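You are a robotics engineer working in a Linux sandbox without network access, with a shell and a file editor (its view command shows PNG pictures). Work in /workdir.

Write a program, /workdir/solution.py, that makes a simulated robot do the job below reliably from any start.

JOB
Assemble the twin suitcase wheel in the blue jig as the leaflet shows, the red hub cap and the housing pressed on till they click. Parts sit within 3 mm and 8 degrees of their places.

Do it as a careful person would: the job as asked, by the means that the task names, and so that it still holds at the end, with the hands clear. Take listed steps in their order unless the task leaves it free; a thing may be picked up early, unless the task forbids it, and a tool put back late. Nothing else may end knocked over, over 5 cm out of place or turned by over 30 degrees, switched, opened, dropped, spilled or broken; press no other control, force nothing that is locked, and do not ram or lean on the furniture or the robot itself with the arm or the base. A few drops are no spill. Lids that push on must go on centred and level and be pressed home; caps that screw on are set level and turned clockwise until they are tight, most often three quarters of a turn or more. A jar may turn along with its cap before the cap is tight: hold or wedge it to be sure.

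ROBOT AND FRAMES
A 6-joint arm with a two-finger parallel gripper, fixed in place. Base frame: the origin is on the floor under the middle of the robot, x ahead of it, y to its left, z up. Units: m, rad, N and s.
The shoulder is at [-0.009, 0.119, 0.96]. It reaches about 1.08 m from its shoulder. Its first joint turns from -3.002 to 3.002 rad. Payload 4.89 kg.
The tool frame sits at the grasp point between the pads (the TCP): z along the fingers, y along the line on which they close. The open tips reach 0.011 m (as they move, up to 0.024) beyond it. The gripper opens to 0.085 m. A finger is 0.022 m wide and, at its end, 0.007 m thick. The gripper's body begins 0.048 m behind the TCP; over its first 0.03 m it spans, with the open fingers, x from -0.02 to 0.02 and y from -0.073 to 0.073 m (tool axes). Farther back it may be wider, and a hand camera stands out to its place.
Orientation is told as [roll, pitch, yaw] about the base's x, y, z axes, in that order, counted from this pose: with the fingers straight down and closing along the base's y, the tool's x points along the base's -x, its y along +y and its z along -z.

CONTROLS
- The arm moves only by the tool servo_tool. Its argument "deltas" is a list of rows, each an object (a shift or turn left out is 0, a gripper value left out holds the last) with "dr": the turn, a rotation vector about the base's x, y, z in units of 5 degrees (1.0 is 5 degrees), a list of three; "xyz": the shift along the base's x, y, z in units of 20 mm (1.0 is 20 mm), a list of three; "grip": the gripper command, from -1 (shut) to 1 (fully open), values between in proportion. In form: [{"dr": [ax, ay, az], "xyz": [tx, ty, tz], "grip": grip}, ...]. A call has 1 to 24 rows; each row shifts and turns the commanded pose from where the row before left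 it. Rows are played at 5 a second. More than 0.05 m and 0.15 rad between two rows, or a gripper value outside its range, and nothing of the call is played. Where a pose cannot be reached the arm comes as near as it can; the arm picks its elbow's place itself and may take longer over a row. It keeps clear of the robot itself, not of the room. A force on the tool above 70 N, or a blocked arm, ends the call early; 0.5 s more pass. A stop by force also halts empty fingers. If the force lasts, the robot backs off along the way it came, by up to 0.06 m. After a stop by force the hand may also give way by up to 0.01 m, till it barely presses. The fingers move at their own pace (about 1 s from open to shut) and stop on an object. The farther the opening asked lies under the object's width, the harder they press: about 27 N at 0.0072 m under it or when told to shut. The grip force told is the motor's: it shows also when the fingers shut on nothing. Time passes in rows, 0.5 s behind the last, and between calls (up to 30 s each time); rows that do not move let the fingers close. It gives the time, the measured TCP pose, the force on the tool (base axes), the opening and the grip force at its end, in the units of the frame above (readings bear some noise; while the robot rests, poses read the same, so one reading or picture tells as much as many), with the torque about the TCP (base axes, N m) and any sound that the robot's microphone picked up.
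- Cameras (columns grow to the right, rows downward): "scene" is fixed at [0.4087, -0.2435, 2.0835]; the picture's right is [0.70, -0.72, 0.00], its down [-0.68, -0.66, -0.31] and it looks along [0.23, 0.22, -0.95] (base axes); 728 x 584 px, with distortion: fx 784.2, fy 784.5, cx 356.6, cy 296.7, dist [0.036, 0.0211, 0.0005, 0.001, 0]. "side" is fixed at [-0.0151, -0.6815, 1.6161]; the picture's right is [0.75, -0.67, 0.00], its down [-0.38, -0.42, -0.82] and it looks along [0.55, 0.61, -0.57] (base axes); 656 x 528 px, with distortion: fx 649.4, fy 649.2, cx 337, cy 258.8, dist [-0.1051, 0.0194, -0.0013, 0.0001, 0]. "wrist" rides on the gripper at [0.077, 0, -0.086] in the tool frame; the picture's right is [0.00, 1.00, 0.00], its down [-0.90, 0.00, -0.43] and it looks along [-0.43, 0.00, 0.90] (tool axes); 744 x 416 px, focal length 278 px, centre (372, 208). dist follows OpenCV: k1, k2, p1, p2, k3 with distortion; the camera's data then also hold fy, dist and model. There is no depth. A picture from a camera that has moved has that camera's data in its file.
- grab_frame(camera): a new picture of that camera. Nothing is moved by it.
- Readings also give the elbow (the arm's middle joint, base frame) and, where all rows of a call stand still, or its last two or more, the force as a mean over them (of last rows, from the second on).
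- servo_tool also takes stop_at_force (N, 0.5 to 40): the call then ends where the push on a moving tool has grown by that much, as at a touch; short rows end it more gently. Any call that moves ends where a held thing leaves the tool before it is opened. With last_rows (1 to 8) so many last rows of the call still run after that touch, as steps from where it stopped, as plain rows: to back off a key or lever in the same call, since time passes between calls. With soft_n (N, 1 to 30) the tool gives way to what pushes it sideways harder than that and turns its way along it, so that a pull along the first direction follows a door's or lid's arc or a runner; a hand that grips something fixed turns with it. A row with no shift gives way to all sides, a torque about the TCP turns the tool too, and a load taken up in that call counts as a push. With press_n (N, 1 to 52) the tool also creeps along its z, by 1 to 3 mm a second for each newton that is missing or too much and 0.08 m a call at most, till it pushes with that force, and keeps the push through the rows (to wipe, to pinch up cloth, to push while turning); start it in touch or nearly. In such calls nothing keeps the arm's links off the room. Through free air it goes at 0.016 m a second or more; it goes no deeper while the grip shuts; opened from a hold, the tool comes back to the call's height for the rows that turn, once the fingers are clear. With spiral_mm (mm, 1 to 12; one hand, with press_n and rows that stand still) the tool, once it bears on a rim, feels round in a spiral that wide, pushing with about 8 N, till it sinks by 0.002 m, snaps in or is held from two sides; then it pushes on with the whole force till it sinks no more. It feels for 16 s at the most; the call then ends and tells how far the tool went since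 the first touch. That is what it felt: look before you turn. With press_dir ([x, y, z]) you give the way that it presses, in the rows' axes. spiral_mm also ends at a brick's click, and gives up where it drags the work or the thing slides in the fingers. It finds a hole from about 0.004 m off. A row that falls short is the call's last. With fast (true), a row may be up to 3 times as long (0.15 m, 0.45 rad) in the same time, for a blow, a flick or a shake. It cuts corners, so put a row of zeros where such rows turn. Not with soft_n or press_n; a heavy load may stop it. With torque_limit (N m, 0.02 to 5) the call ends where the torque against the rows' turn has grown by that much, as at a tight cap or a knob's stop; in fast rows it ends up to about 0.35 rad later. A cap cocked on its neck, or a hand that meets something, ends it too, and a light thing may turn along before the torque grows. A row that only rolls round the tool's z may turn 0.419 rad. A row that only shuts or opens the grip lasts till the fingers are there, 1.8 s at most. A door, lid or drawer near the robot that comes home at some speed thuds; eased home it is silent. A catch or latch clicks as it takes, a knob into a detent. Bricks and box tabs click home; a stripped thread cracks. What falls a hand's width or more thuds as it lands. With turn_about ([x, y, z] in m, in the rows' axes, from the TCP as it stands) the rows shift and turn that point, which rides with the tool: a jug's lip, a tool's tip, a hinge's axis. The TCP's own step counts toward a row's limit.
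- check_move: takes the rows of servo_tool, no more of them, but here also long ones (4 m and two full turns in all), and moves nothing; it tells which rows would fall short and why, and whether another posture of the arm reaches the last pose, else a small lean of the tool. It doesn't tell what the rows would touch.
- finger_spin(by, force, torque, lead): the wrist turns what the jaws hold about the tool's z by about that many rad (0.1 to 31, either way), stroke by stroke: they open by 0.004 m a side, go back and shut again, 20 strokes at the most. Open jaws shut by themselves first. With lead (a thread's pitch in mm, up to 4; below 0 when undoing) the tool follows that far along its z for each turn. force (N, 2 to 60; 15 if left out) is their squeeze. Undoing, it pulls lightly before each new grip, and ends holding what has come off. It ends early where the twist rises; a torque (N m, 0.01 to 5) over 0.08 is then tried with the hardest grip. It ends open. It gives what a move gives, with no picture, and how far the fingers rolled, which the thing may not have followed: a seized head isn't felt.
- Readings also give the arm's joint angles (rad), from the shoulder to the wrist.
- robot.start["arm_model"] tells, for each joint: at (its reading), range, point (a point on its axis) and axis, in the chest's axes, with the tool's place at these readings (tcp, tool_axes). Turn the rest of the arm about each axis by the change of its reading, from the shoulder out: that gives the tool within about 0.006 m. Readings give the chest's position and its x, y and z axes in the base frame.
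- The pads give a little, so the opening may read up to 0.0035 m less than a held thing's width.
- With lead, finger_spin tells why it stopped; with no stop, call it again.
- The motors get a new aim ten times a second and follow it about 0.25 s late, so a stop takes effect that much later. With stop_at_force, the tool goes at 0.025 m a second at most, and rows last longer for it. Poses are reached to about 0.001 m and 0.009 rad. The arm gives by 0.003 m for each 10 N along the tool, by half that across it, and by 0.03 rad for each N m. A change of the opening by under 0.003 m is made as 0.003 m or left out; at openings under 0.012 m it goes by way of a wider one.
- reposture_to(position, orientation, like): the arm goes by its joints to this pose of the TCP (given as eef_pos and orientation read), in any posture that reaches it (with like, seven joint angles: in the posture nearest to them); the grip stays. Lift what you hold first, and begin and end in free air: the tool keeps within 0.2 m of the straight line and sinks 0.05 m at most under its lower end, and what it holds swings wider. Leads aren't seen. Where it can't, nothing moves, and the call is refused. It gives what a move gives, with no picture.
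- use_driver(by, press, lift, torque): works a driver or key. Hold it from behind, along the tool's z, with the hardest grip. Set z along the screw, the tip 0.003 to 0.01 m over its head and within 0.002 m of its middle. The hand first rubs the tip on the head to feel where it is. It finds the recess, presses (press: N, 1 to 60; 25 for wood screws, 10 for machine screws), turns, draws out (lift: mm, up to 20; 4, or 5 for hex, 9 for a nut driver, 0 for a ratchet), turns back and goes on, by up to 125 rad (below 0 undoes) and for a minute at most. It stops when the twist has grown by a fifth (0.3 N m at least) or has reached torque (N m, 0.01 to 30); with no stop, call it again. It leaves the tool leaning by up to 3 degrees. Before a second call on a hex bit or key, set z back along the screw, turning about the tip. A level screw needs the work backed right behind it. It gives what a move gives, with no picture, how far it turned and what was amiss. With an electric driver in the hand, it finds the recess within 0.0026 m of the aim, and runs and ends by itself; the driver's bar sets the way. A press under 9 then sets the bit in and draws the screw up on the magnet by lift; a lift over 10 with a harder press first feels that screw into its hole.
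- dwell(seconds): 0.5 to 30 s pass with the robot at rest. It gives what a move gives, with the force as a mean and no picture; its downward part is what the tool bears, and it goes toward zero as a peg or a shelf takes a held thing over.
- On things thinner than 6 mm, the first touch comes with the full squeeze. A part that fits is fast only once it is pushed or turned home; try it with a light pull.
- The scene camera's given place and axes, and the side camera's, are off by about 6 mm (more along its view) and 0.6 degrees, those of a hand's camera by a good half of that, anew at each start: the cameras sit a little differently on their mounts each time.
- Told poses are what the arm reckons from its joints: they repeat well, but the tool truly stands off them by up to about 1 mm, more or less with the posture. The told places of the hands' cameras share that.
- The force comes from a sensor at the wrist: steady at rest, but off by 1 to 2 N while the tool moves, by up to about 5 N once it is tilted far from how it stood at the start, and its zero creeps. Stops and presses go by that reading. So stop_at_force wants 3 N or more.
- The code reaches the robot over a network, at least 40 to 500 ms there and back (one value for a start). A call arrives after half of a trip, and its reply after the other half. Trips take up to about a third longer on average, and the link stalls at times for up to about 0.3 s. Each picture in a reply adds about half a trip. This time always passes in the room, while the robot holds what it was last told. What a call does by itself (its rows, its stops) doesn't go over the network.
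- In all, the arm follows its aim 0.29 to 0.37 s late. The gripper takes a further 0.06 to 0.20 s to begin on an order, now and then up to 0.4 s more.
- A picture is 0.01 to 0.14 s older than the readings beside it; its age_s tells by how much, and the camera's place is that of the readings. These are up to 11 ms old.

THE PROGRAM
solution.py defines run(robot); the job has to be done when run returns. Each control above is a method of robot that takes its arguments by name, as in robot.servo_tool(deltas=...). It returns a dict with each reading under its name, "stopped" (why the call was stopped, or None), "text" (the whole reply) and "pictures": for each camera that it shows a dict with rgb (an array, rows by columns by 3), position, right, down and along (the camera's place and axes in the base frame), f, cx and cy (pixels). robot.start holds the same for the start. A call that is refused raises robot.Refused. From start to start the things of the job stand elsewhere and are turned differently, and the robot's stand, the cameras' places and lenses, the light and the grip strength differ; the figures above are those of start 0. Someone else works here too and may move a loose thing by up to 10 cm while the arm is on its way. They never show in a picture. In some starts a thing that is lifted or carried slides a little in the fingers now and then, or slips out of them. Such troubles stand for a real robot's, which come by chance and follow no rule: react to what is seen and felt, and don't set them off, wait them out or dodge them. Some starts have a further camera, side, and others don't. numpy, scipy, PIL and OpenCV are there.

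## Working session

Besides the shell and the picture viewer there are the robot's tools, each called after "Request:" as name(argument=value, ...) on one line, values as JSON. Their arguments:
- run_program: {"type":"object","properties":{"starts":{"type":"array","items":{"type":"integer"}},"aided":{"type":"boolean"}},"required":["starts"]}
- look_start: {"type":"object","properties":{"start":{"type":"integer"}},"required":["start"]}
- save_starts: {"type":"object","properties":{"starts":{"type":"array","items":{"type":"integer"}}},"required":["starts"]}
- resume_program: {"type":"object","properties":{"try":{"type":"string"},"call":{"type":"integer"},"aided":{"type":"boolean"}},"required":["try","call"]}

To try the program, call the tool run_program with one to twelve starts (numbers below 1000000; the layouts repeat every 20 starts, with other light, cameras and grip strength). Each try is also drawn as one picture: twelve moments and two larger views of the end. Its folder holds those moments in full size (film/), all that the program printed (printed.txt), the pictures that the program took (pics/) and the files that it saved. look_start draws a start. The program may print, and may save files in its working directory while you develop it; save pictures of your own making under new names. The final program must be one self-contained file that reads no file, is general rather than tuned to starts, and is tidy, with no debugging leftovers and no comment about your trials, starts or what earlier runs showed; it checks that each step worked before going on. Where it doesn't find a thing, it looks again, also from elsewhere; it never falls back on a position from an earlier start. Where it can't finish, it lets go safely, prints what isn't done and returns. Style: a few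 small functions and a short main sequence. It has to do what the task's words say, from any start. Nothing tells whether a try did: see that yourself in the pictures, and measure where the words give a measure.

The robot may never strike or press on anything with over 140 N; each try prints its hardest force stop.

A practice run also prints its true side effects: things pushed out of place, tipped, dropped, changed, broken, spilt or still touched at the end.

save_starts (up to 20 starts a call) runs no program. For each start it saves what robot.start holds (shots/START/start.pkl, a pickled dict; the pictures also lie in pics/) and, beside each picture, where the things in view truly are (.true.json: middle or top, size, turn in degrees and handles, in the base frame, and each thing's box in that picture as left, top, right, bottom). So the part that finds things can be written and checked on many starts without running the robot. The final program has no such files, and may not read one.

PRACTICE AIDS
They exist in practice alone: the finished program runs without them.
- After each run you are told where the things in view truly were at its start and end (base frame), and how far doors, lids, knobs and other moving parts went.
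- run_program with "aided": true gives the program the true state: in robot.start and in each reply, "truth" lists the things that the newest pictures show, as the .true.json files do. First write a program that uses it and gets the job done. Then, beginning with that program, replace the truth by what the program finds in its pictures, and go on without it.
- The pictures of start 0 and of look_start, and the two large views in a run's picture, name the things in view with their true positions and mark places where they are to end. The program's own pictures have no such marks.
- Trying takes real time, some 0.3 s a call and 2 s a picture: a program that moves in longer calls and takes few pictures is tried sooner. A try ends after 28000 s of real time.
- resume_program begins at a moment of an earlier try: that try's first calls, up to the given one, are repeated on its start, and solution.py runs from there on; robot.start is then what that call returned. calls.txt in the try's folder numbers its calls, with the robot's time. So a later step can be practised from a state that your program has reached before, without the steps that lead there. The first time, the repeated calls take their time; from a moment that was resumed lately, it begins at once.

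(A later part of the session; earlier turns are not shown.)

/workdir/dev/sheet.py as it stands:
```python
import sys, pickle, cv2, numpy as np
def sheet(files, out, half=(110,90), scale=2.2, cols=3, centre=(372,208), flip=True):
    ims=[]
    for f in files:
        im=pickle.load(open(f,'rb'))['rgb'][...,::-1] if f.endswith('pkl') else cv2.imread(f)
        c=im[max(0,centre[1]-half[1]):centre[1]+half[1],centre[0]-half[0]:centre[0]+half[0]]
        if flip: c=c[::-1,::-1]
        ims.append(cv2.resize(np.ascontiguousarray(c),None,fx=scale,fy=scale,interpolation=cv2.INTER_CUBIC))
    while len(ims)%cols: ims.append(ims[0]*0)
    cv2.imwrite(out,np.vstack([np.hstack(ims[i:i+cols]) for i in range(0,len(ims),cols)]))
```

View /workdir/runs/007_start3/film.png

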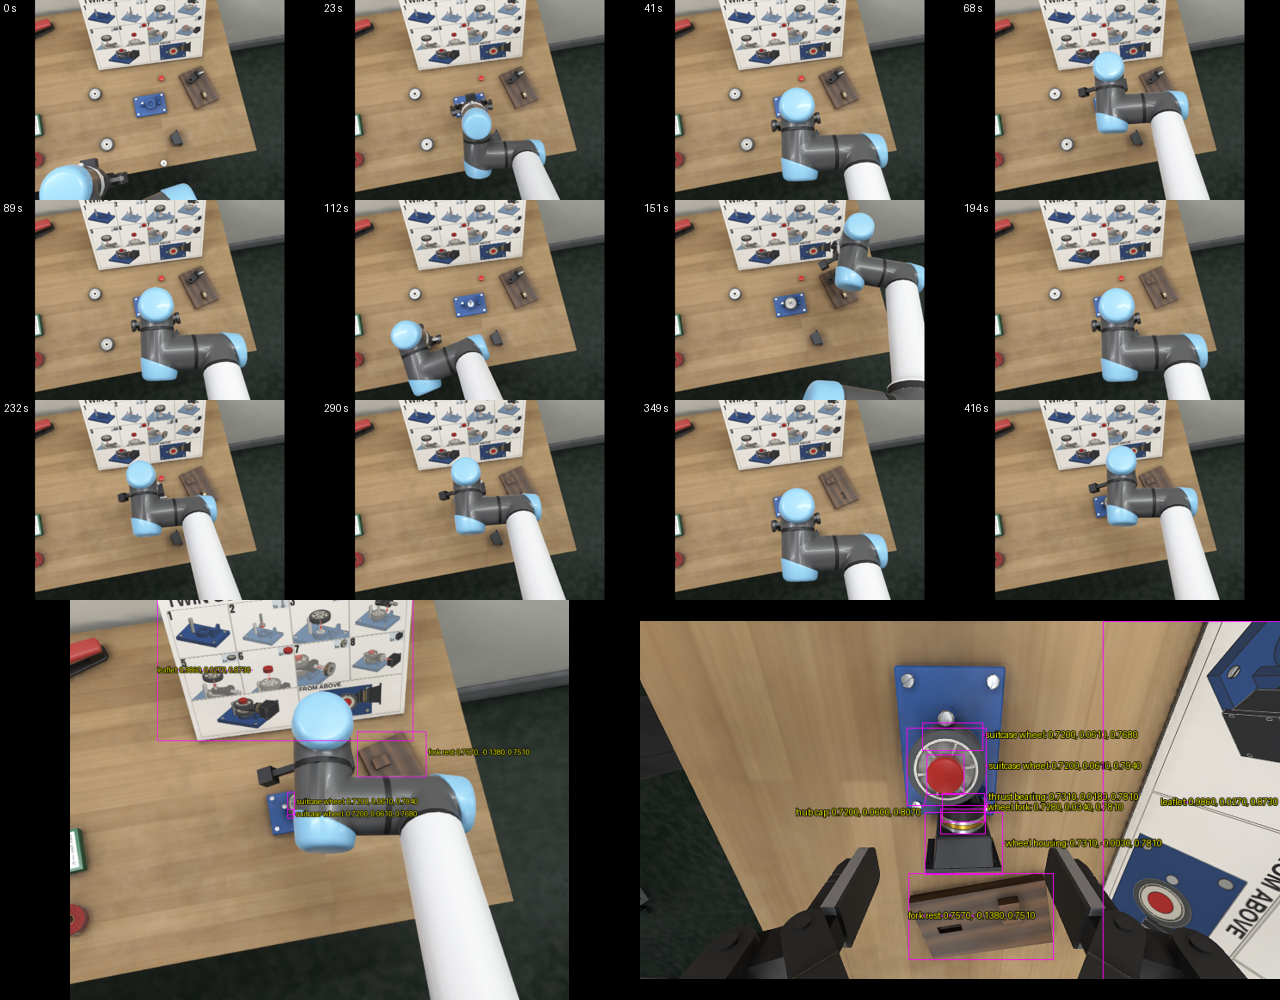

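```bash
cd /workdir && python3 -c "
import cv2,numpy as np,glob
fs=sorted(glob.glob('runs/007_start3/*_hand_*.png'))
print(fs)
sel=[fs[i] for i in (1,4,7,10,13,17,20,21)]
ims=[cv2.resize(cv2.imread(f)[150:650,200:700],(400,400),interpolation=cv2.INTER_AREA) for f in sel]
cv2.imwrite('view/hand.png',np.vstack([np.hstack(ims[:4]),np.hstack(ims[4:])]))
import sys; sys.path.insert(0,'dev')
from sheet import *
sheet(['runs/003_start14/wheel0.pkl','runs/003_start14/wheel2.pkl','runs/004_start4/wheel0.pkl','runs/004_start4/cap0.pkl'],'view/w.png',(70,60),5.5,2)
"
```

```text
['runs/007_start3/009_hand_pin.png', 'runs/007_start3/010_hand_pin.png', 'runs/007_start3/011_hand_pin.png', 'runs/007_start3/015_hand_wheel.png', 'runs/007_start3/016_hand_wheel.png', 'runs/007_start3/017_hand_wheel.png', 'runs/007_start3/021_hand_fork.png', 'runs/007_start3/022_hand_fork.png', 'runs/007_start3/023_hand_fork.png', 'runs/007_start3/027_hand_wheel.png', 'runs/007_start3/028_hand_wheel.png', 'runs/007_start3/029_hand_wheel.png', 'runs/007_start3/033_hand_cap.png', 'runs/007_start3/034_hand_cap.png', 'runs/007_start3/035_hand_cap.png', 'runs/007_start3/036_hand_cap.png', 'runs/007_start3/040_hand_bearing.png', 'runs/007_start3/041_hand_bearing.png', 'runs/007_start3/042_hand_bearing.png', 'runs/007_start3/046_hand_housing.png', 'runs/007_start3/047_hand_housing.png', 'runs/007_start3/048_hand_housing.png', 'runs/007_start3/049_hand_housing.png', 'runs/007_start3/050_hand_housing.png', 'runs/007_start3/051_hand_housing.png', 'runs/007_start3/052_hand_housing.png']
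```

View /workdir/view/hand.png

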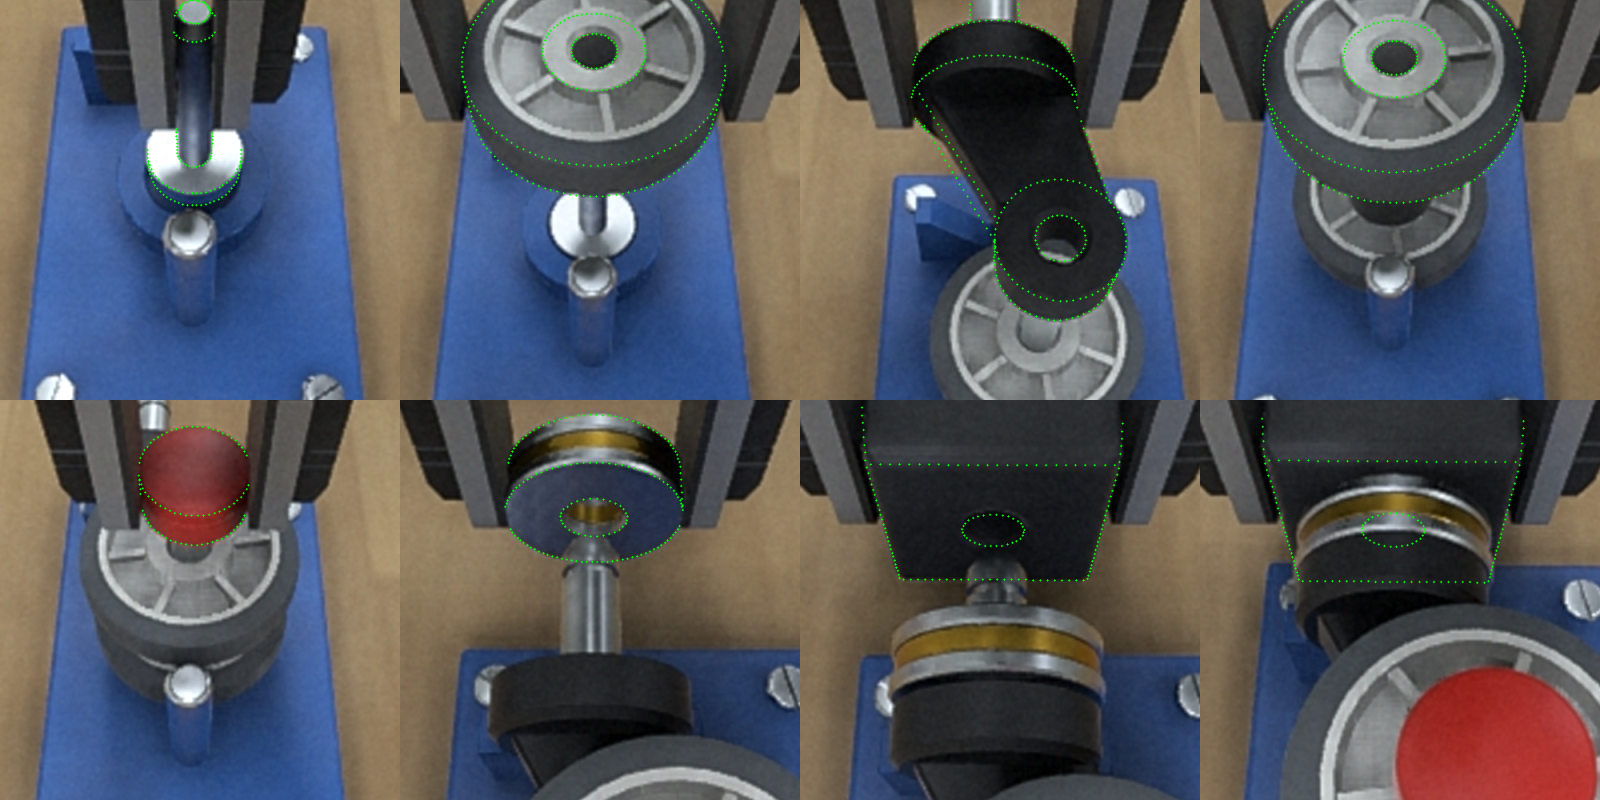

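View /workdir/view/w.png

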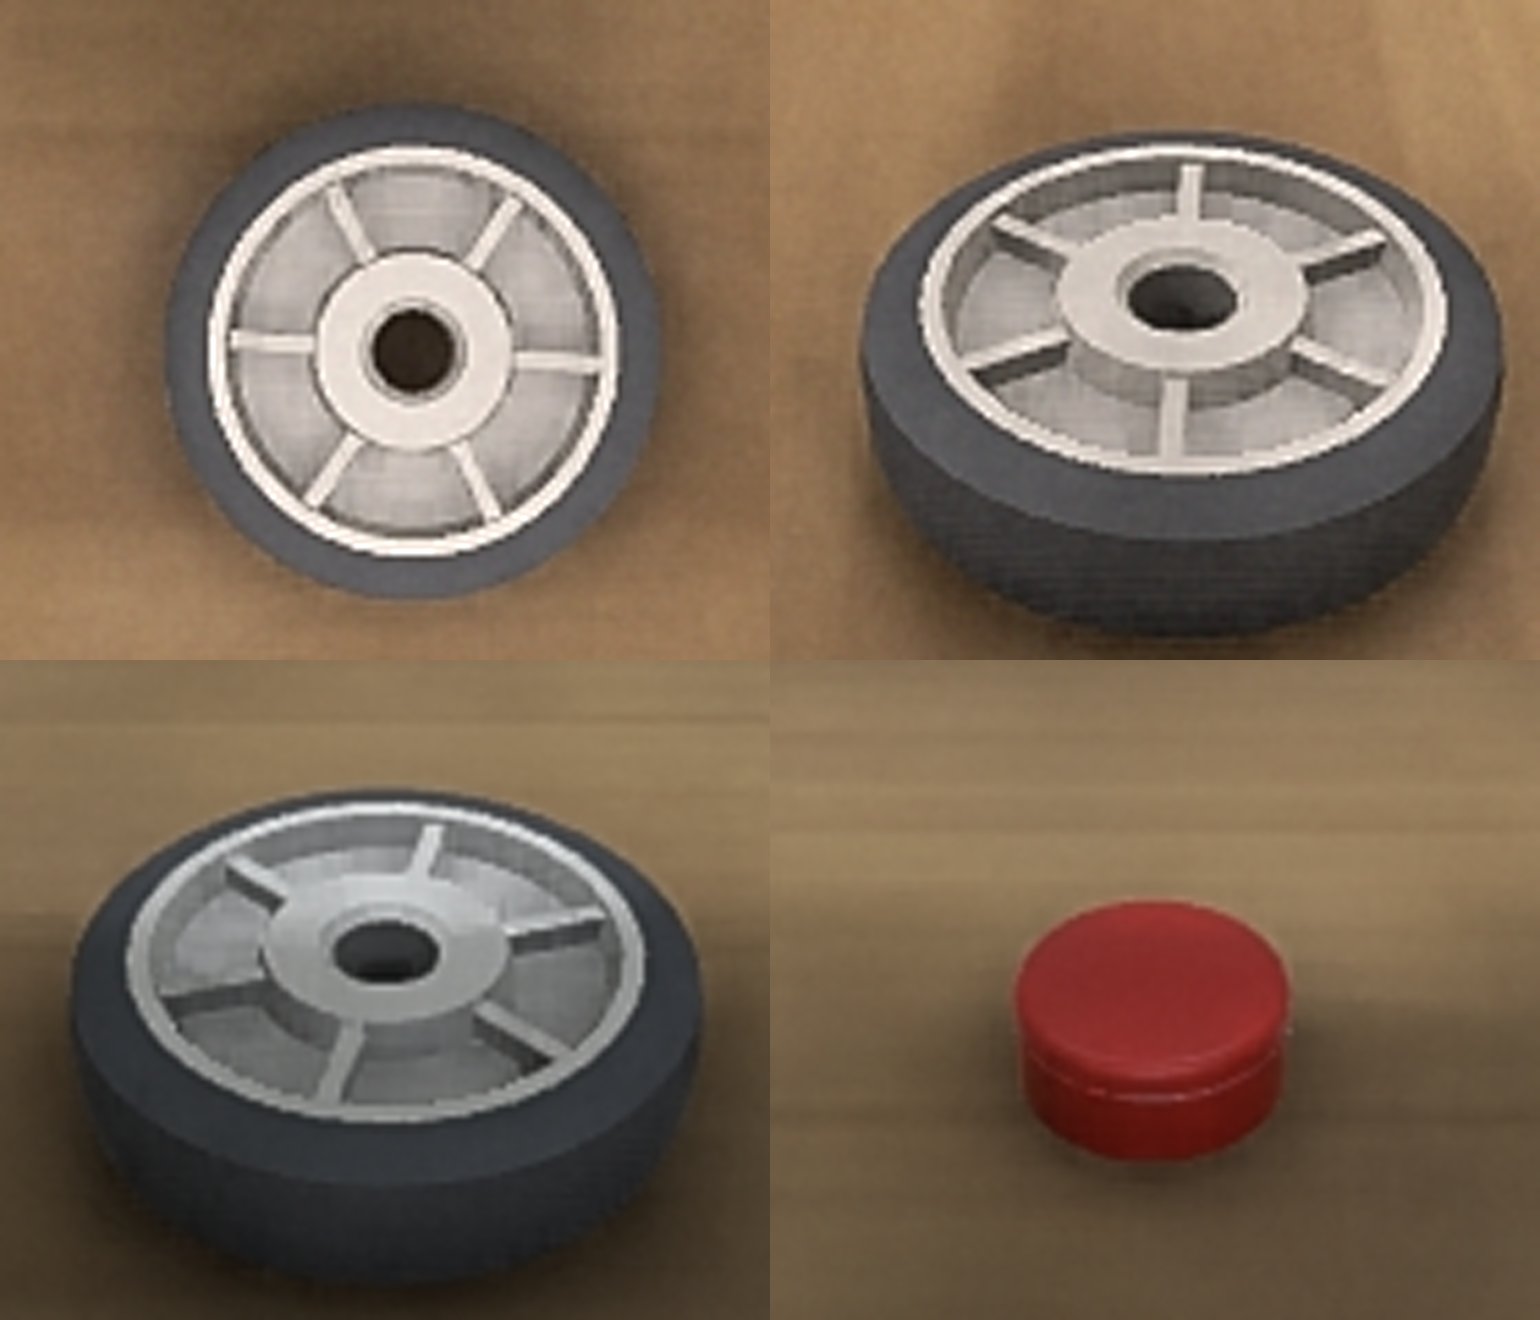

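```bash
cd /workdir; ls; ls dev runs; wc -l dev/proto.py; cat dev/proto.py
```

```text
dev
pics
runs
shots
solution.py
start0
view
dev:
base.py
cal0.py
cal14.npy
cal14b.npy
cal4.npy
edge.py
log.sh
m_fing.py
m_jig.py
m_jig2.py
m_jig3.py
m_parts.py
proto.py
sheet.py

runs:
002_start8
003_start14
004_start4
005_start0
006_start3
007_start3
234 dev/proto.py
import numpy as np, cv2, pickle, time
from scipy.spatial import ConvexHull
from scipy.spatial.transform import Rotation as Rot
inv = np.linalg.inv
DOWN = np.diag([-1.0, 1.0, -1.0, 1.0])
def pose(xyz=(0, 0, 0), yaw=0, pitch=0, roll=0):
    T = np.eye(4); T[:3, :3] = Rot.from_euler('xyz', [roll, pitch, yaw], degrees=True).as_matrix(); T[:3, 3] = xyz; return T
def app(T, P): return P @ T[:3, :3].T + T[:3, 3]
def twist(x):
    T = np.eye(4); T[:3, :3] = Rot.from_rotvec(x[3:]).as_matrix(); T[:3, 3] = x[:3]; return T
def untwist(T): return np.r_[T[:3, 3], Rot.from_matrix(T[:3, :3]).as_rotvec()]
def shifted(T, d):
    T = T.copy(); T[:3, 3] += d; return T
def show(T): return f"{T[:3,3].round(2)} {Rot.from_matrix(T[:3,:3]).as_euler('xyz',degrees=True).round(1)}"
def ring(r, h, axis=2, at=(0, 0), n=32):
    a = np.arange(n) * 2 * np.pi / n
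    return np.insert(np.c_[at[0] + r * np.cos(a), at[1] + r * np.sin(a)], axis, h, axis=1)
def turned(profile, axis=2, at=(0, 0)): return np.vstack([ring(r, h, axis, at) for r, h in profile])
def prism(outline, lo, hi, axis=2): return np.vstack([np.insert(np.array(outline, float), axis, h, axis=1) for h in (lo, hi)])
def box(x, y, z): return np.array([(a, b, c) for a in x for b in y for c in z], float)
class Shape:
    def __init__(s, solids, holes=()):
        s.planes, rows = [], []
        def add(a, b, n1, n2, sharp):
            L = np.linalg.norm(b - a); k = int(np.ceil(L / 1.5))
            rows.extend(np.r_[a + t * (b - a), (b - a) / L, n1, n2, sharp] for t in (np.arange(k) + 0.5) / k)
        for pts in solids:
            h = ConvexHull(pts); s.planes.append(np.unique(h.equations.round(4), axis=0))
            for i, nb in enumerate(h.neighbors):
                for j in nb[nb > i]:
                    n1, n2 = h.equations[i, :3], h.equations[j, :3]
                    if n1 @ n2 < 0.9999: add(*pts[np.intersect1d(h.simplices[i], h.simplices[j])], n1, n2, n1 @ n2 < 0.93)
        for pts, n in holes:
            for a, b in zip(pts, np.roll(pts, 1, 0)): add(a, b, n, n, True)
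        rows = np.array(rows)
        s.P, s.T, s.N1, s.N2, s.sharp = rows[:, :3], rows[:, 3:6], rows[:, 6:9], rows[:, 9:12], rows[:, 12] > 0
    def hides(s, P, eye):
        d = eye - P; out = np.zeros(len(P), bool)
        for pl in s.planes:
            den = d @ pl[:, :3].T
            t = -(P @ pl[:, :3].T + pl[:, 3] + 0.08) / np.where(abs(den) < 1e-9, 1e-9, den)
            out |= np.where(den < 0, t, 0).max(1) < np.where(den >= 0, t, 1).min(1)
        return out
    def visible(s, eye):
        v = eye - s.P; f1, f2 = (v * s.N1).sum(1) > 0, (v * s.N2).sum(1) > 0
        i = np.nonzero((f1 != f2) | (s.sharp & f1))[0]
        return i[~s.hides(s.P[i], eye)]
UP = (0, 0, 1)
JIG = Shape([box((-40, 40), (-58, 62), (0.8, 9.8)), turned([(19, 10), (19, 21.7)]), turned([(4.9, 10), (4.9, 55)], at=(0, 31))]
    + [turned([(4.4, 10), (4.4, 12.6)], at=(a, b)) for a in (-30.7, 30.7) for b in (-48.4, 52.5)]
    + [prism([(11, 10), (11 + s * 19, 10), (11 + s * 19, 34), (11 + s * 15.2, 34), (11, 18.9)], -36.8, -28.9, axis=1) for s in (-1, 1)], [(ring(11.6, 21.7), UP)])
SH = dict(
 pin=Shape([turned([(11, 0), (11, 6)]), turned([(4, 6), (4, 49), (2.6, 52)])]),
 wheel=Shape([turned([(20, -6), (24.5, -5), (24.5, 5), (20, 6)])], [(ring(r, s * 6.5), (0, 0, s)) for r in (9.5, 4.25) for s in (-1, 1)]),
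 cap=Shape([turned([(10.75, 0), (10.75, 9.7)])]),
 fork=Shape([turned([(11, -5.5), (11, 5.5)]), prism([(-9.9, -2), (9.9, -2), (25.2, -29.5), (-3.2, -29.5)], -5.4, 5.4), turned([(16, -29.4), (16, -37)], 1, (11, 0)), turned([(5, -37), (5, -60.3), (3.3, -64)], 1, (11, 0))], [(ring(4.2, s * 5.5), (0, 0, s)) for s in (-1, 1)]),
 bearing=Shape([turned([(16.5, -5), (16.5, 5)], 1)], [(ring(6.25, s * 5, 1), (0, s, 0)) for s in (-1, 1)]),
 housing=Shape([prism([(-19.1, 0), (19.1, 0), (22.8, -27), (-22.8, -27)], -19.4, 19.4), box((-29, 29), (-31, -27), (-20, 20))], [(ring(5.5, 0, 1), (0, 1, 0))]))
def reach(w): return np.sqrt(57.5 ** 2 - (w / 2 - 5.5) ** 2) - 33
def fingers(w):
    t = reach(w)
    return Shape([b * [1, s, 1] for s in (-1, 1) for b in (box((-12, 12), (w / 2 - 0.5, w / 2 + 8), (t - 40, t + 0.5)),
        np.vstack([box((-9, 9), (w / 2 + 6, w / 2 + 14), (t - 6, t - 7)), box((-20, 20), (w / 2 + 2, w / 2 + 32), (t - 40, t - 41)), box((-20, 20), (0, 75), (-70, -71))]))])
class View:
    def __init__(s, pic, tool, width):
        s.rgb = pic['rgb']; s.f = pic['f']; s.c = np.array([pic['cx'], pic['cy']]); s.tool = tool; s.width = width
        s.told = np.eye(4); s.told[:3] = np.c_[pic['right'], pic['down'], pic['along'], np.array(pic['position']) * 1000]
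        s.img = cv2.GaussianBlur(np.sqrt(s.rgb.astype(np.float32) + 4), (0, 0), 0.7); s.fingers = fingers(width)
    def project(s, P, mount):
        q = app(inv(s.told @ mount), P); return s.c + s.f * q[:, :2] / q[:, 2:]
    def visible(s, shape, T, mount, others=()):
        eye = (s.told @ mount)[:3, 3]
        i = shape.visible(app(inv(T), eye))
        for sh, To in [(s.fingers, s.tool), *others]:
            i = i[~sh.hides(app(inv(To) @ T, shape.P[i]), app(inv(To), eye))]
        uv = s.project(app(T, shape.P[i]), mount)
        return i[(uv > 3).all(1) & (uv < np.array(s.rgb.shape[1::-1]) - 4).all(1)]
    def match(s, shape, T, mount, span, others=()):
        i = s.visible(shape, T, mount, others)
        uv = s.project(app(T, shape.P[i]), mount); t = s.project(app(T, shape.P[i] + 0.1 * shape.T[i]), mount) - uv
        t /= np.linalg.norm(t, axis=1, keepdims=True); n = t[:, ::-1] * [1, -1]
        k = np.arange(-span - 1, span + 1.01, 0.25); prof = 0
        for side in (-1, 0, 1):
            q = (uv[:, None] + k[None, :, None] * n[:, None] + side * t[:, None]).astype(np.float32)
            prof = prof + cv2.remap(s.img, q[..., 0], q[..., 1], cv2.INTER_CUBIC, borderMode=cv2.BORDER_REPLICATE) / 3
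        g = np.linalg.norm(prof[:, 4:] - prof[:, :-4], axis=2); k = k[2:-2]
        peak = np.zeros_like(g); peak[:, 1:-1] = g[:, 1:-1] * ((g[:, 1:-1] >= g[:, :-2]) & (g[:, 1:-1] >= g[:, 2:]))
        j = (np.sqrt(peak) * np.exp(-0.5 * (k / span) ** 2)).argmax(1)
        return shape.P[i], uv + k[j, None] * n, n, np.clip(peak[np.arange(len(j)), j] / 0.6 - 0.2, 0, 1)
    def draw(s, items, mount, name):
        im = cv2.resize(np.ascontiguousarray(s.rgb[..., ::-1]), None, fx=3, fy=3, interpolation=cv2.INTER_CUBIC)
        for shape, T in items:
            for u, v in (s.project(app(T, shape.P[s.visible(shape, T, mount, [o for o in items if o[1] is not T])]), mount) + 0.5) * 3 - 0.5: cv2.circle(im, (int(round(u)), int(round(v))), 1, (0, 255, 0), -1)
        cv2.imwrite(name + '.png', im[150:1050, 666:1566][::-1, ::-1])
def fit(views, shape, T0, mount, sigma, spans=(8, 5, 3, 2, 1.5), mount_sigma=(1e-4,) * 6, others=(), F=np.eye(4)):
    x = np.zeros(12); prior = 1 / np.r_[sigma, mount_sigma] ** 2
    un = lambda x: (F @ twist(x[:6]) @ inv(F) @ T0, mount @ twist(x[6:]))
    for span in spans:
        M = [v.match(shape, *un(x), span, others) for v in views]
        def res(x):
            T, m = un(x)
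            return np.concatenate([((v.project(app(T, P), m) - uv) * n).sum(1) for v, (P, uv, n, w) in zip(views, M)])
        w0 = np.concatenate([m[3] for m in M]); r = res(x)
        J = np.array([(res(x + e * 1e-5) - r) / 1e-5 for e in np.eye(12)]).T
        for _ in range(4):
            w = w0 / (1 + (r / (span / 3)) ** 2)
            x = x - np.linalg.solve(J.T @ (J * w[:, None]) + np.diag(prior), J.T @ (w * r) + prior * x); r = res(x)
    return *un(x), float(np.mean(w0 * (abs(r) < 0.8)))
class Arm:
    def __init__(s, robot):
        s.robot, s.r = robot, robot.start; s.aim = s.pose; s.mount = np.eye(4); s.n = 0
    @property
    def pose(s):
        roll, pitch, yaw = np.degrees(s.r['orientation'])
        return pose(np.array(s.r['eef_pos']) * 1000, yaw, pitch, roll) @ DOWN
    @property
    def width(s): return s.r['gripper_width'] * 1000
    def log(s, tag):
        extra = [l for l in s.r['text'].split('\n') if l.split(':')[0] not in ('time_s','eef_pos','orientation','ft_force','ft_torque','gripper_width','grasp_force','joint angles','elbow','chest position','chest axes',"joints allow a turn about the tool's z of")]
        print(f"  {tag} t={s.r['time_s']} p={s.pose[:3,3].round(1)} e={(s.pose[:3,3]-s.aim[:3,3]).round(1)} F={s.r['ft_force']} M={s.r['ft_torque']} w={s.width:.1f} g={s.r['grasp_force']}", extra or '')
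    def move(s, goal, step=30, tag='move', **kw):
        e0, e1 = (Rot.from_matrix((T @ DOWN)[:3, :3]).as_euler('ZYX', degrees=True) for T in (s.aim, goal))
        d = goal[:3, 3] - s.aim[:3, 3]; p0 = s.aim[:3, 3].copy()
        n = int(max(1, np.ceil(np.linalg.norm(d) / step), np.ceil(np.linalg.norm(e1 - e0) / 7)))
        way = [pose(p0 + d * t, *(e0 + (e1 - e0) * t)) @ DOWN for t in np.arange(n + 1) / n]
        rows = [{'xyz': list((b - a)[:3, 3] / 20), 'dr': list(Rot.from_matrix((b @ inv(a))[:3, :3]).as_rotvec(degrees=True) / 5)} for a, b in zip(way, way[1:])]
        for k in range(0, n, 24):
            s.r = s.robot.servo_tool(deltas=rows[k:k + 24], **kw); s.aim = way[min(k + 24, n)]
            if s.r['stopped']:
                t = (s.pose[:3, 3] - p0) @ d / (d @ d); s.aim = pose(p0 + d * t, *(e0 + (e1 - e0) * t)) @ DOWN; break
        s.log(tag)
        if np.linalg.norm(s.r['ft_force']) < 4:
            e = Rot.from_matrix((s.pose @ inv(s.aim))[:3, :3]).as_rotvec()
            s.aim[:3, 3] += 0.6 * (s.pose - s.aim)[:3, 3]; s.aim[:3, :3] = Rot.from_rotvec(0.3 * e).as_matrix() @ s.aim[:3, :3]
        return s.r['stopped']
    def settle(s, goal):
        for _ in range(4):
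            s.move(goal, tag='settle')
            if np.linalg.norm((s.pose - goal)[:3, 3]) < 0.6: break
    def grip(s, w):
        s.r = s.robot.servo_tool(deltas=[{'grip': float(np.clip(w / 42.5 - 1, -1, 1))}]); s.log(f'grip {w}')
    def look(s):
        s.r = s.robot.dwell(seconds=0.5)
        r = s.robot.grab_frame(camera='wrist'); s.truth = r.get('truth')
        v = View(r['pictures']['wrist'], s.pose, s.width); s.n += 1
        pickle.dump((r['pictures']['wrist'], s.pose, s.width, s.mount), open(f'v{s.n:03d}.pkl', 'wb'))
        return v
    def travel(s, goal, z):
        if s.aim[2, 3] < z - 1: s.move(shifted(s.aim, [0, 0, z - s.aim[2, 3]]), 15)
        s.move(shifted(goal, [0, 0, max(0, z - goal[2, 3])]))
        if goal[2, 3] < z: s.move(goal, 15)
def aim_at(P, yaw, pitch, dist):
    T = pose((0, 0, 0), yaw, pitch) @ DOWN
    return shifted(T, P - app(T, np.array([77 - 0.43 * dist, 0, -87 + 0.903 * dist])))
GR = dict(pin=((0, 0, 28), 8), wheel=((0, 0, -4.5), 49), cap=((0, 0, 2), 21.5), fork=((11, -36, -4), 32), bearing=((0, -5, -5), 33), housing=((0, -14, -8), 44))
TARGET = [('pin', (0, 0, 16)), ('wheel', (0, 0, 28.5)), ('fork', (0, 0, 41)), ('wheel', (0, 0, 53.5)), ('cap', (0, 0, 61.5)), ('bearing', (11, -42, 41)), ('housing', (11, -47, 41))]
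def seed(t):
    T = pose(np.array(t['centre']) * 1000, t['yaw'] if t['tilt'] else 0)
    off = {'axle pin': (0, 0, -26), 'hub cap': (0, 0, -6), 'wheel fork': (-8, 26.5, 0), 'wheel housing': (0, 15, 0)}.get(t['name'], (0, 0, 0))
    return T @ pose(off)
NAME = {'pin': 'axle pin', 'wheel': 'suitcase wheel', 'cap': 'hub cap', 'fork': 'wheel fork', 'bearing': 'thrust bearing', 'housing': 'wheel housing'}
def find_jig(a):
    pic = a.robot.start['pictures']['side']; im = pic['rgb'].astype(int)
    m = ((im[..., 2] - im[..., 0] > 35) & (im[..., 2] - im[..., 1] > 25)).astype(np.uint8)
    n, l, st, c = cv2.connectedComponentsWithStats(m)
    for i in range(1, n):
        if st[i, 4] < 200: continue
        v, u = np.nonzero(l == i); d = ((u - pic['cx']) / pic['f'])[:, None] * pic['right'] + ((v - pic['cy']) / pic['f'])[:, None] * pic['down'] + pic['along']
        P = pic['position'] + d * ((0.75 - pic['position'][2]) / d[:, 2])[:, None]
        r = cv2.minAreaRect(P[:, :2].astype(np.float32))
        if 0.5 < r[0][0] < 0.85 and 0.07 < min(r[1]) and max(r[1]) < 0.16: J = np.array([r[0][0] * 1000, r[0][1] * 1000, 740])
    a.travel(aim_at(J, 0, 20, 220), 880); v = a.look()
    im = v.rgb.astype(int); m = ((im[..., 2] - im[..., 0] > 25) & (im[..., 2] - im[..., 1] > 15)).astype(np.uint8)
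    n, l, st, c = cv2.connectedComponentsWithStats(m); i = 1 + np.argmin(np.linalg.norm(c[1:] - [372, 208], axis=1) + 1e3 * (st[1:, 4] < 2000))
    y, x = np.nonzero(l == i); d = np.c_[(np.c_[x, y] - v.c) / v.f, np.ones(len(x))] @ v.told[:3, :3].T
    P = v.told[:3, 3] + d * ((750 - v.told[2, 3]) / d[:, 2])[:, None]
    r = cv2.minAreaRect(P[:, :2].astype(np.float32)); J = pose((r[0][0], r[0][1] - 2, 740))
    views = [v]; C = J[:3, 3] + [0, 0, 20]
    for yaw, pitch, dist in ((90, 0, 170), (60, -25, 160), (0, -25, 160), (-60, -25, 160), (-90, 0, 170)):
        a.travel(aim_at(C, yaw, pitch, dist), 830); views.append(a.look())
    J, a.mount, q = fit(views, JIG, J, a.mount, (10, 10, 10, .001, .001, .1), (12, 10, 8, 5, 3, 2, 1.5, 1.5), (4, 4, 4, .007, .007, .007), F=J)
    print('jig', show(J), untwist(a.mount).round(4), q)
    return J
def pick(a, name, J):
    a.travel(aim_at(J[:3, 3] + [-60, 0, 0], 0, 0, 300), 880)
    tr = [t for t in a.robot.grab_frame(camera='scene')['truth'] + a.robot.grab_frame(camera='side')['truth'] if t['name'] == NAME[name] and np.linalg.norm(np.array(t['centre'][:2]) * 1000 - J[:2, 3]) > 20][0]
    print(name, tr); T = seed(tr); centre, w = GR[name]
    round_ = name in ('pin', 'wheel', 'cap')
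    yaw = 0 if round_ else tr['yaw'] - 90
    views = []
    for dy, pitch in ((50 if not round_ else -40, -10), (0, 0)):
        a.travel(aim_at(np.array(tr['centre']) * 1000, yaw + dy, pitch, 160), 850); views.append(a.look())
    T, _, q = fit(views, SH[name], T, a.mount, (10, 10, 1, .003, .003, 1e-4 if round_ else .2), F=pose(T[:3, 3]))
    print('  fit', show(T), q); views[-1].draw([(SH[name], T)], a.mount, f'{a.n:03d}_see_{name}')
    if round_: T = T @ pose(yaw=90)
    G = pose(np.array(centre) + [0, 0, reach(w)], -90) @ DOWN
    a.grip(w + 16)
    a.travel(shifted(T @ G, [0, 0, 40]), 830)
    a.move(T @ G, 5, 'down', stop_at_force=6)
    a.grip(0)
    H = inv(a.pose) @ T
    a.move(shifted(a.aim, [0, 0, 15]), 5, 'lift')
    return H
def in_hand(a, name, H):
    v = a.look()
    T, _, q = fit([v], SH[name], v.tool @ H, a.mount, (2, 2, 1, .03, .1, .03), F=v.tool @ pose((0, 0, 18)))
    H2 = inv(v.tool) @ T
    print('  in hand', name, 'change', (H2[:3, 3] - H[:3, 3]).round(2), np.degrees(untwist(H2 @ inv(H))[3:]).round(1), 'q', round(q, 2), [(t['centre'], t['yaw'], t['tilt']) for t in a.truth if t['name'] == NAME[name]]); v.draw([(SH[name], T)], a.mount, f'{a.n:03d}_hand_{name}')
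    return H2
def run(robot):
    np.set_printoptions(suppress=True)
    a = Arm(robot); J = find_jig(a)
    for name, tgt in TARGET:
        H = pick(a, name, J); goal = J @ pose(tgt)
        level = name in ('bearing', 'housing')
        back = {'pin': (0, 0, 12), 'wheel': (0, 0, 68 + 6.5 + 6 - tgt[2]), 'fork': (0, 0, 39), 'cap': (0, 0, 14), 'bearing': (0, -33, 0), 'housing': (0, -23, 0)}[name]
        z = 740 + 85 + 45
        a.move(shifted(a.aim, [0, 0, z - a.aim[2, 3]]), 15); H = in_hand(a, name, H)
        a.travel(goal @ pose(back) @ inv(H), z); H = in_hand(a, name, H)
        a.settle(goal @ pose(back) @ inv(H))
        u = -np.array(back) / np.linalg.norm(back)
        a.move(goal @ pose(u * 4) @ inv(H), 2, 'insert', stop_at_force=6)
        print('  short by', (inv(goal) @ a.pose @ H)[:3, 3].round(1)); H = in_hand(a, name, H)
        print('  short by', (inv(goal) @ a.pose @ H)[:3, 3].round(1))
        if name in ('cap', 'housing'):
            for f in (15, 25, 35, 40):
                a.move(shifted(a.aim, u * (6 + f * 0.35)), 1, 'press', stop_at_force=f); heard = a.r['text']; H = in_hand(a, name, H)
                print('  short by', (inv(goal) @ a.pose @ H)[:3, 3].round(1))
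                if 'heard' in heard: break
        a.grip(GR[name][1] + 14)
        a.move(shifted(a.aim, [0, 0, 60]), 10, 'leave')
        v = a.look(); v.draw([(SH[name], goal)], a.mount, f'{a.n:03d}_placed_{name}')
        print('  truth', [(t['centre'], t['yaw'], t['tilt']) for t in a.truth if t['name'] == NAME[name]])
        a.grip(85)
```

```bash
cd /workdir; cat dev/base.py; cat dev/log.sh; cat dev/sheet.py; ls runs/007_start3 | head -100; ls shots/3 shots/3/pics; cat shots/3/pics/*scene*.true.json
```

```text
import numpy as np, cv2, pickle, os
from scipy.spatial.transform import Rotation as Rot
R0 = np.diag([-1.0, 1.0, -1.0])
def rot_of(r): return Rot.from_euler('xyz', r['orientation']).as_matrix() @ R0
def ori(yaw=0, pitch=0, roll=0):
    return Rot.from_euler('xyz', np.radians([roll, pitch, yaw])).as_matrix() @ R0
class Arm:
    def __init__(s, robot):
        s.robot = robot; s.r = robot.start; s.n = 0
    @property
    def p(s): return np.array(s.r['eef_pos'])
    @property
    def R(s): return rot_of(s.r)
    def go(s, p, R=None, grip=None, step=0.04, **kw):
        R = s.R if R is None else R
        d = np.array(p) - s.p; w = Rot.from_matrix(R @ s.R.T).as_rotvec()
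        n = int(max(1, np.ceil(np.linalg.norm(d) / step), np.ceil(np.linalg.norm(w) / 0.14)))
        row = {'xyz': list(d / n / 0.02), 'dr': list(w / n / np.radians(5))}
        if grip is not None: row['grip'] = grip
        while n > 0:
            k = min(n, 24); n -= k
            s.r = s.robot.servo_tool(deltas=[row] * k, **kw)
            if s.r['stopped']: print('stopped', s.r['stopped']); break
        return s.r
    def shot(s, name, cam='wrist'):
        r = s.robot.grab_frame(camera=cam)
        pic = r['pictures'][cam]
        pic = dict(pic); pic['eef'] = s.p; pic['R'] = s.R
        pickle.dump(pic, open(f'{name}.pkl', 'wb'))
        return r
CAM = np.array([0.077, 0, -0.086]); ALONG = np.array([-0.43, 0, 0.903])
def project(pic, P):
    P = np.atleast_2d(P) - pic['position']
    x, y, z = P @ pic['right'], P @ pic['down'], P @ pic['along']
    x, y = x / z, y / z
    if 'dist' in pic:
        k1, k2, p1, p2, k3 = pic['dist']; r2 = x * x + y * y
        s = 1 + r2 * (k1 + r2 * (k2 + r2 * k3))
        x, y = x * s + 2 * p1 * x * y + p2 * (r2 + 2 * x * x), y * s + p1 * (r2 + 2 * y * y) + 2 * p2 * x * y
    return np.c_[pic['cx'] + pic['f'] * x, pic['cy'] + pic.get('fy', pic['f']) * y]
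def rays(pic, uv):
    uv = np.atleast_2d(np.array(uv, float))
    K = np.array([[pic['f'], 0, pic['cx']], [0, pic.get('fy', pic['f']), pic['cy']], [0, 0, 1]])
    n = cv2.undistortPoints(uv[:, None], K, np.array(pic.get('dist', np.zeros(5)), float))[:, 0]
    return n[:, :1] * pic['right'] + n[:, 1:] * pic['down'] + pic['along']
def on_plane(pic, uv, z):
    d = rays(pic, uv)
    return pic['position'] + d * ((z - pic['position'][2]) / d[:, 2])[:, None]
sed -e 's/the force on the tool changed by as much as was asked; the commanded pose now lies on the row.s line, as far along as the tool got/FS/' -e "s/\['mean force[^]]*\]'\]//" $1/printed.txt | grep -v "^  move" | cut -c1-230
import sys, pickle, cv2, numpy as np
def sheet(files, out, half=(110,90), scale=2.2, cols=3, centre=(372,208), flip=True):
    ims=[]
    for f in files:
        im=pickle.load(open(f,'rb'))['rgb'][...,::-1] if f.endswith('pkl') else cv2.imread(f)
        c=im[max(0,centre[1]-half[1]):centre[1]+half[1],centre[0]-half[0]:centre[0]+half[0]]
        if flip: c=c[::-1,::-1]
        ims.append(cv2.resize(np.ascontiguousarray(c),None,fx=scale,fy=scale,interpolation=cv2.INTER_CUBIC))
    while len(ims)%cols: ims.append(ims[0]*0)
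    cv2.imwrite(out,np.vstack([np.hstack(ims[i:i+cols]) for i in range(0,len(ims),cols)]))
008_see_pin.png
009_hand_pin.png
010_hand_pin.png
011_hand_pin.png
012_placed_pin.png
014_see_wheel.png
015_hand_wheel.png
016_hand_wheel.png
017_hand_wheel.png
018_placed_wheel.png
020_see_fork.png
021_hand_fork.png
022_hand_fork.png
023_hand_fork.png
024_placed_fork.png
026_see_wheel.png
027_hand_wheel.png
028_hand_wheel.png
029_hand_wheel.png
030_placed_wheel.png
032_see_cap.png
033_hand_cap.png
034_hand_cap.png
035_hand_cap.png
036_hand_cap.png
037_placed_cap.png
039_see_bearing.png
040_hand_bearing.png
041_hand_bearing.png
042_hand_bearing.png
043_placed_bearing.png
045_see_housing.png
046_hand_housing.png
047_hand_housing.png
048_hand_housing.png
049_hand_housing.png
050_hand_housing.png
051_hand_housing.png
052_hand_housing.png
053_placed_housing.png
calls.txt
film
film.png
pics
printed.txt
solution.py
v001.pkl
v002.pkl
v003.pkl
v004.pkl
v005.pkl
v006.pkl
v007.pkl
v008.pkl
v009.pkl
v010.pkl
v011.pkl
v012.pkl
v013.pkl
v014.pkl
v015.pkl
v016.pkl
v017.pkl
v018.pkl
v019.pkl
v020.pkl
v021.pkl
v022.pkl
v023.pkl
v024.pkl
v025.pkl
v026.pkl
v027.pkl
v028.pkl
v029.pkl
v030.pkl
v031.pkl
v032.pkl
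v033.pkl
v034.pkl
v035.pkl
v036.pkl
v037.pkl
v038.pkl
v039.pkl
v040.pkl
v041.pkl
v042.pkl
v043.pkl
v044.pkl
v045.pkl
v046.pkl
v047.pkl
v048.pkl
v049.pkl
v050.pkl
v051.pkl
v052.pkl
v053.pkl
shots/3:
pics
start.pkl

shots/3/pics:
000_scene.json
000_scene.png
000_scene.true.json
000_side.json
000_side.png
000_side.true.json
000_wrist.json
000_wrist.png
000_wrist.true.json
{"time_s": 0.0, "things": [{"name": "axle pin", "centre": [0.495, 0.05, 0.766], "size": [0.022, 0.022, 0.052], "yaw": 99.0, "tilt": 0, "foot_top_z": [0.74, 0.792], "box": [366, 468, 384, 486]}, {"name": "suitcase wheel", "centre": [0.599, 0.246, 0.746], "size": [0.049, 0.049, 0.013], "yaw": 8.0, "tilt": 0, "foot_top_z": [0.74, 0.753], "box": [190, 402, 230, 442]}, {"name": "suitcase wheel", "centre": [0.8, 0.266, 0.746], "size": [0.049, 0.049, 0.013], "yaw": -143.0, "tilt": 0, "foot_top_z": [0.74, 0.753], "box": [156, 256, 194, 293]}, {"name": "wheel fork", "centre": [0.799, -0.132, 0.768], "size": [0.037, 0.032, 0.074], "yaw": 14.0, "tilt": 90, "foot_top_z": [0.752, 0.784], "box": [445, 206, 494, 244]}, {"name": "thrust bearing", "centre": [0.719, -0.148, 0.763], "size": [0.033, 0.033, 0.01], "yaw": 14.0, "tilt": 90, "foot_top_z": [0.746, 0.779], "box": [483, 264, 502, 291]}, {"name": "hub cap", "centre": [0.819, 0.0, 0.746], "size": [0.022, 0.022, 0.011], "yaw": 30.0, "tilt": 0, "foot_top_z": [0.74, 0.751], "box": [361, 221, 377, 238]}, {"name": "wheel housing", "centre": [0.573, -0.009, 0.76], "size": [0.058, 0.04, 0.032], "yaw": 12.0, "tilt": 90, "foot_top_z": [0.74, 0.78], "box": [393, 377, 433, 425]}, {"name": "roll of webbing", "centre": [0.59, 0.505, 0.75], "size": [0.052, 0.052, 0.02], "yaw": -90.0, "tilt": 0, "foot_top_z": [0.74, 0.76], "box": [-19, 444, 28, 490]}]}
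```

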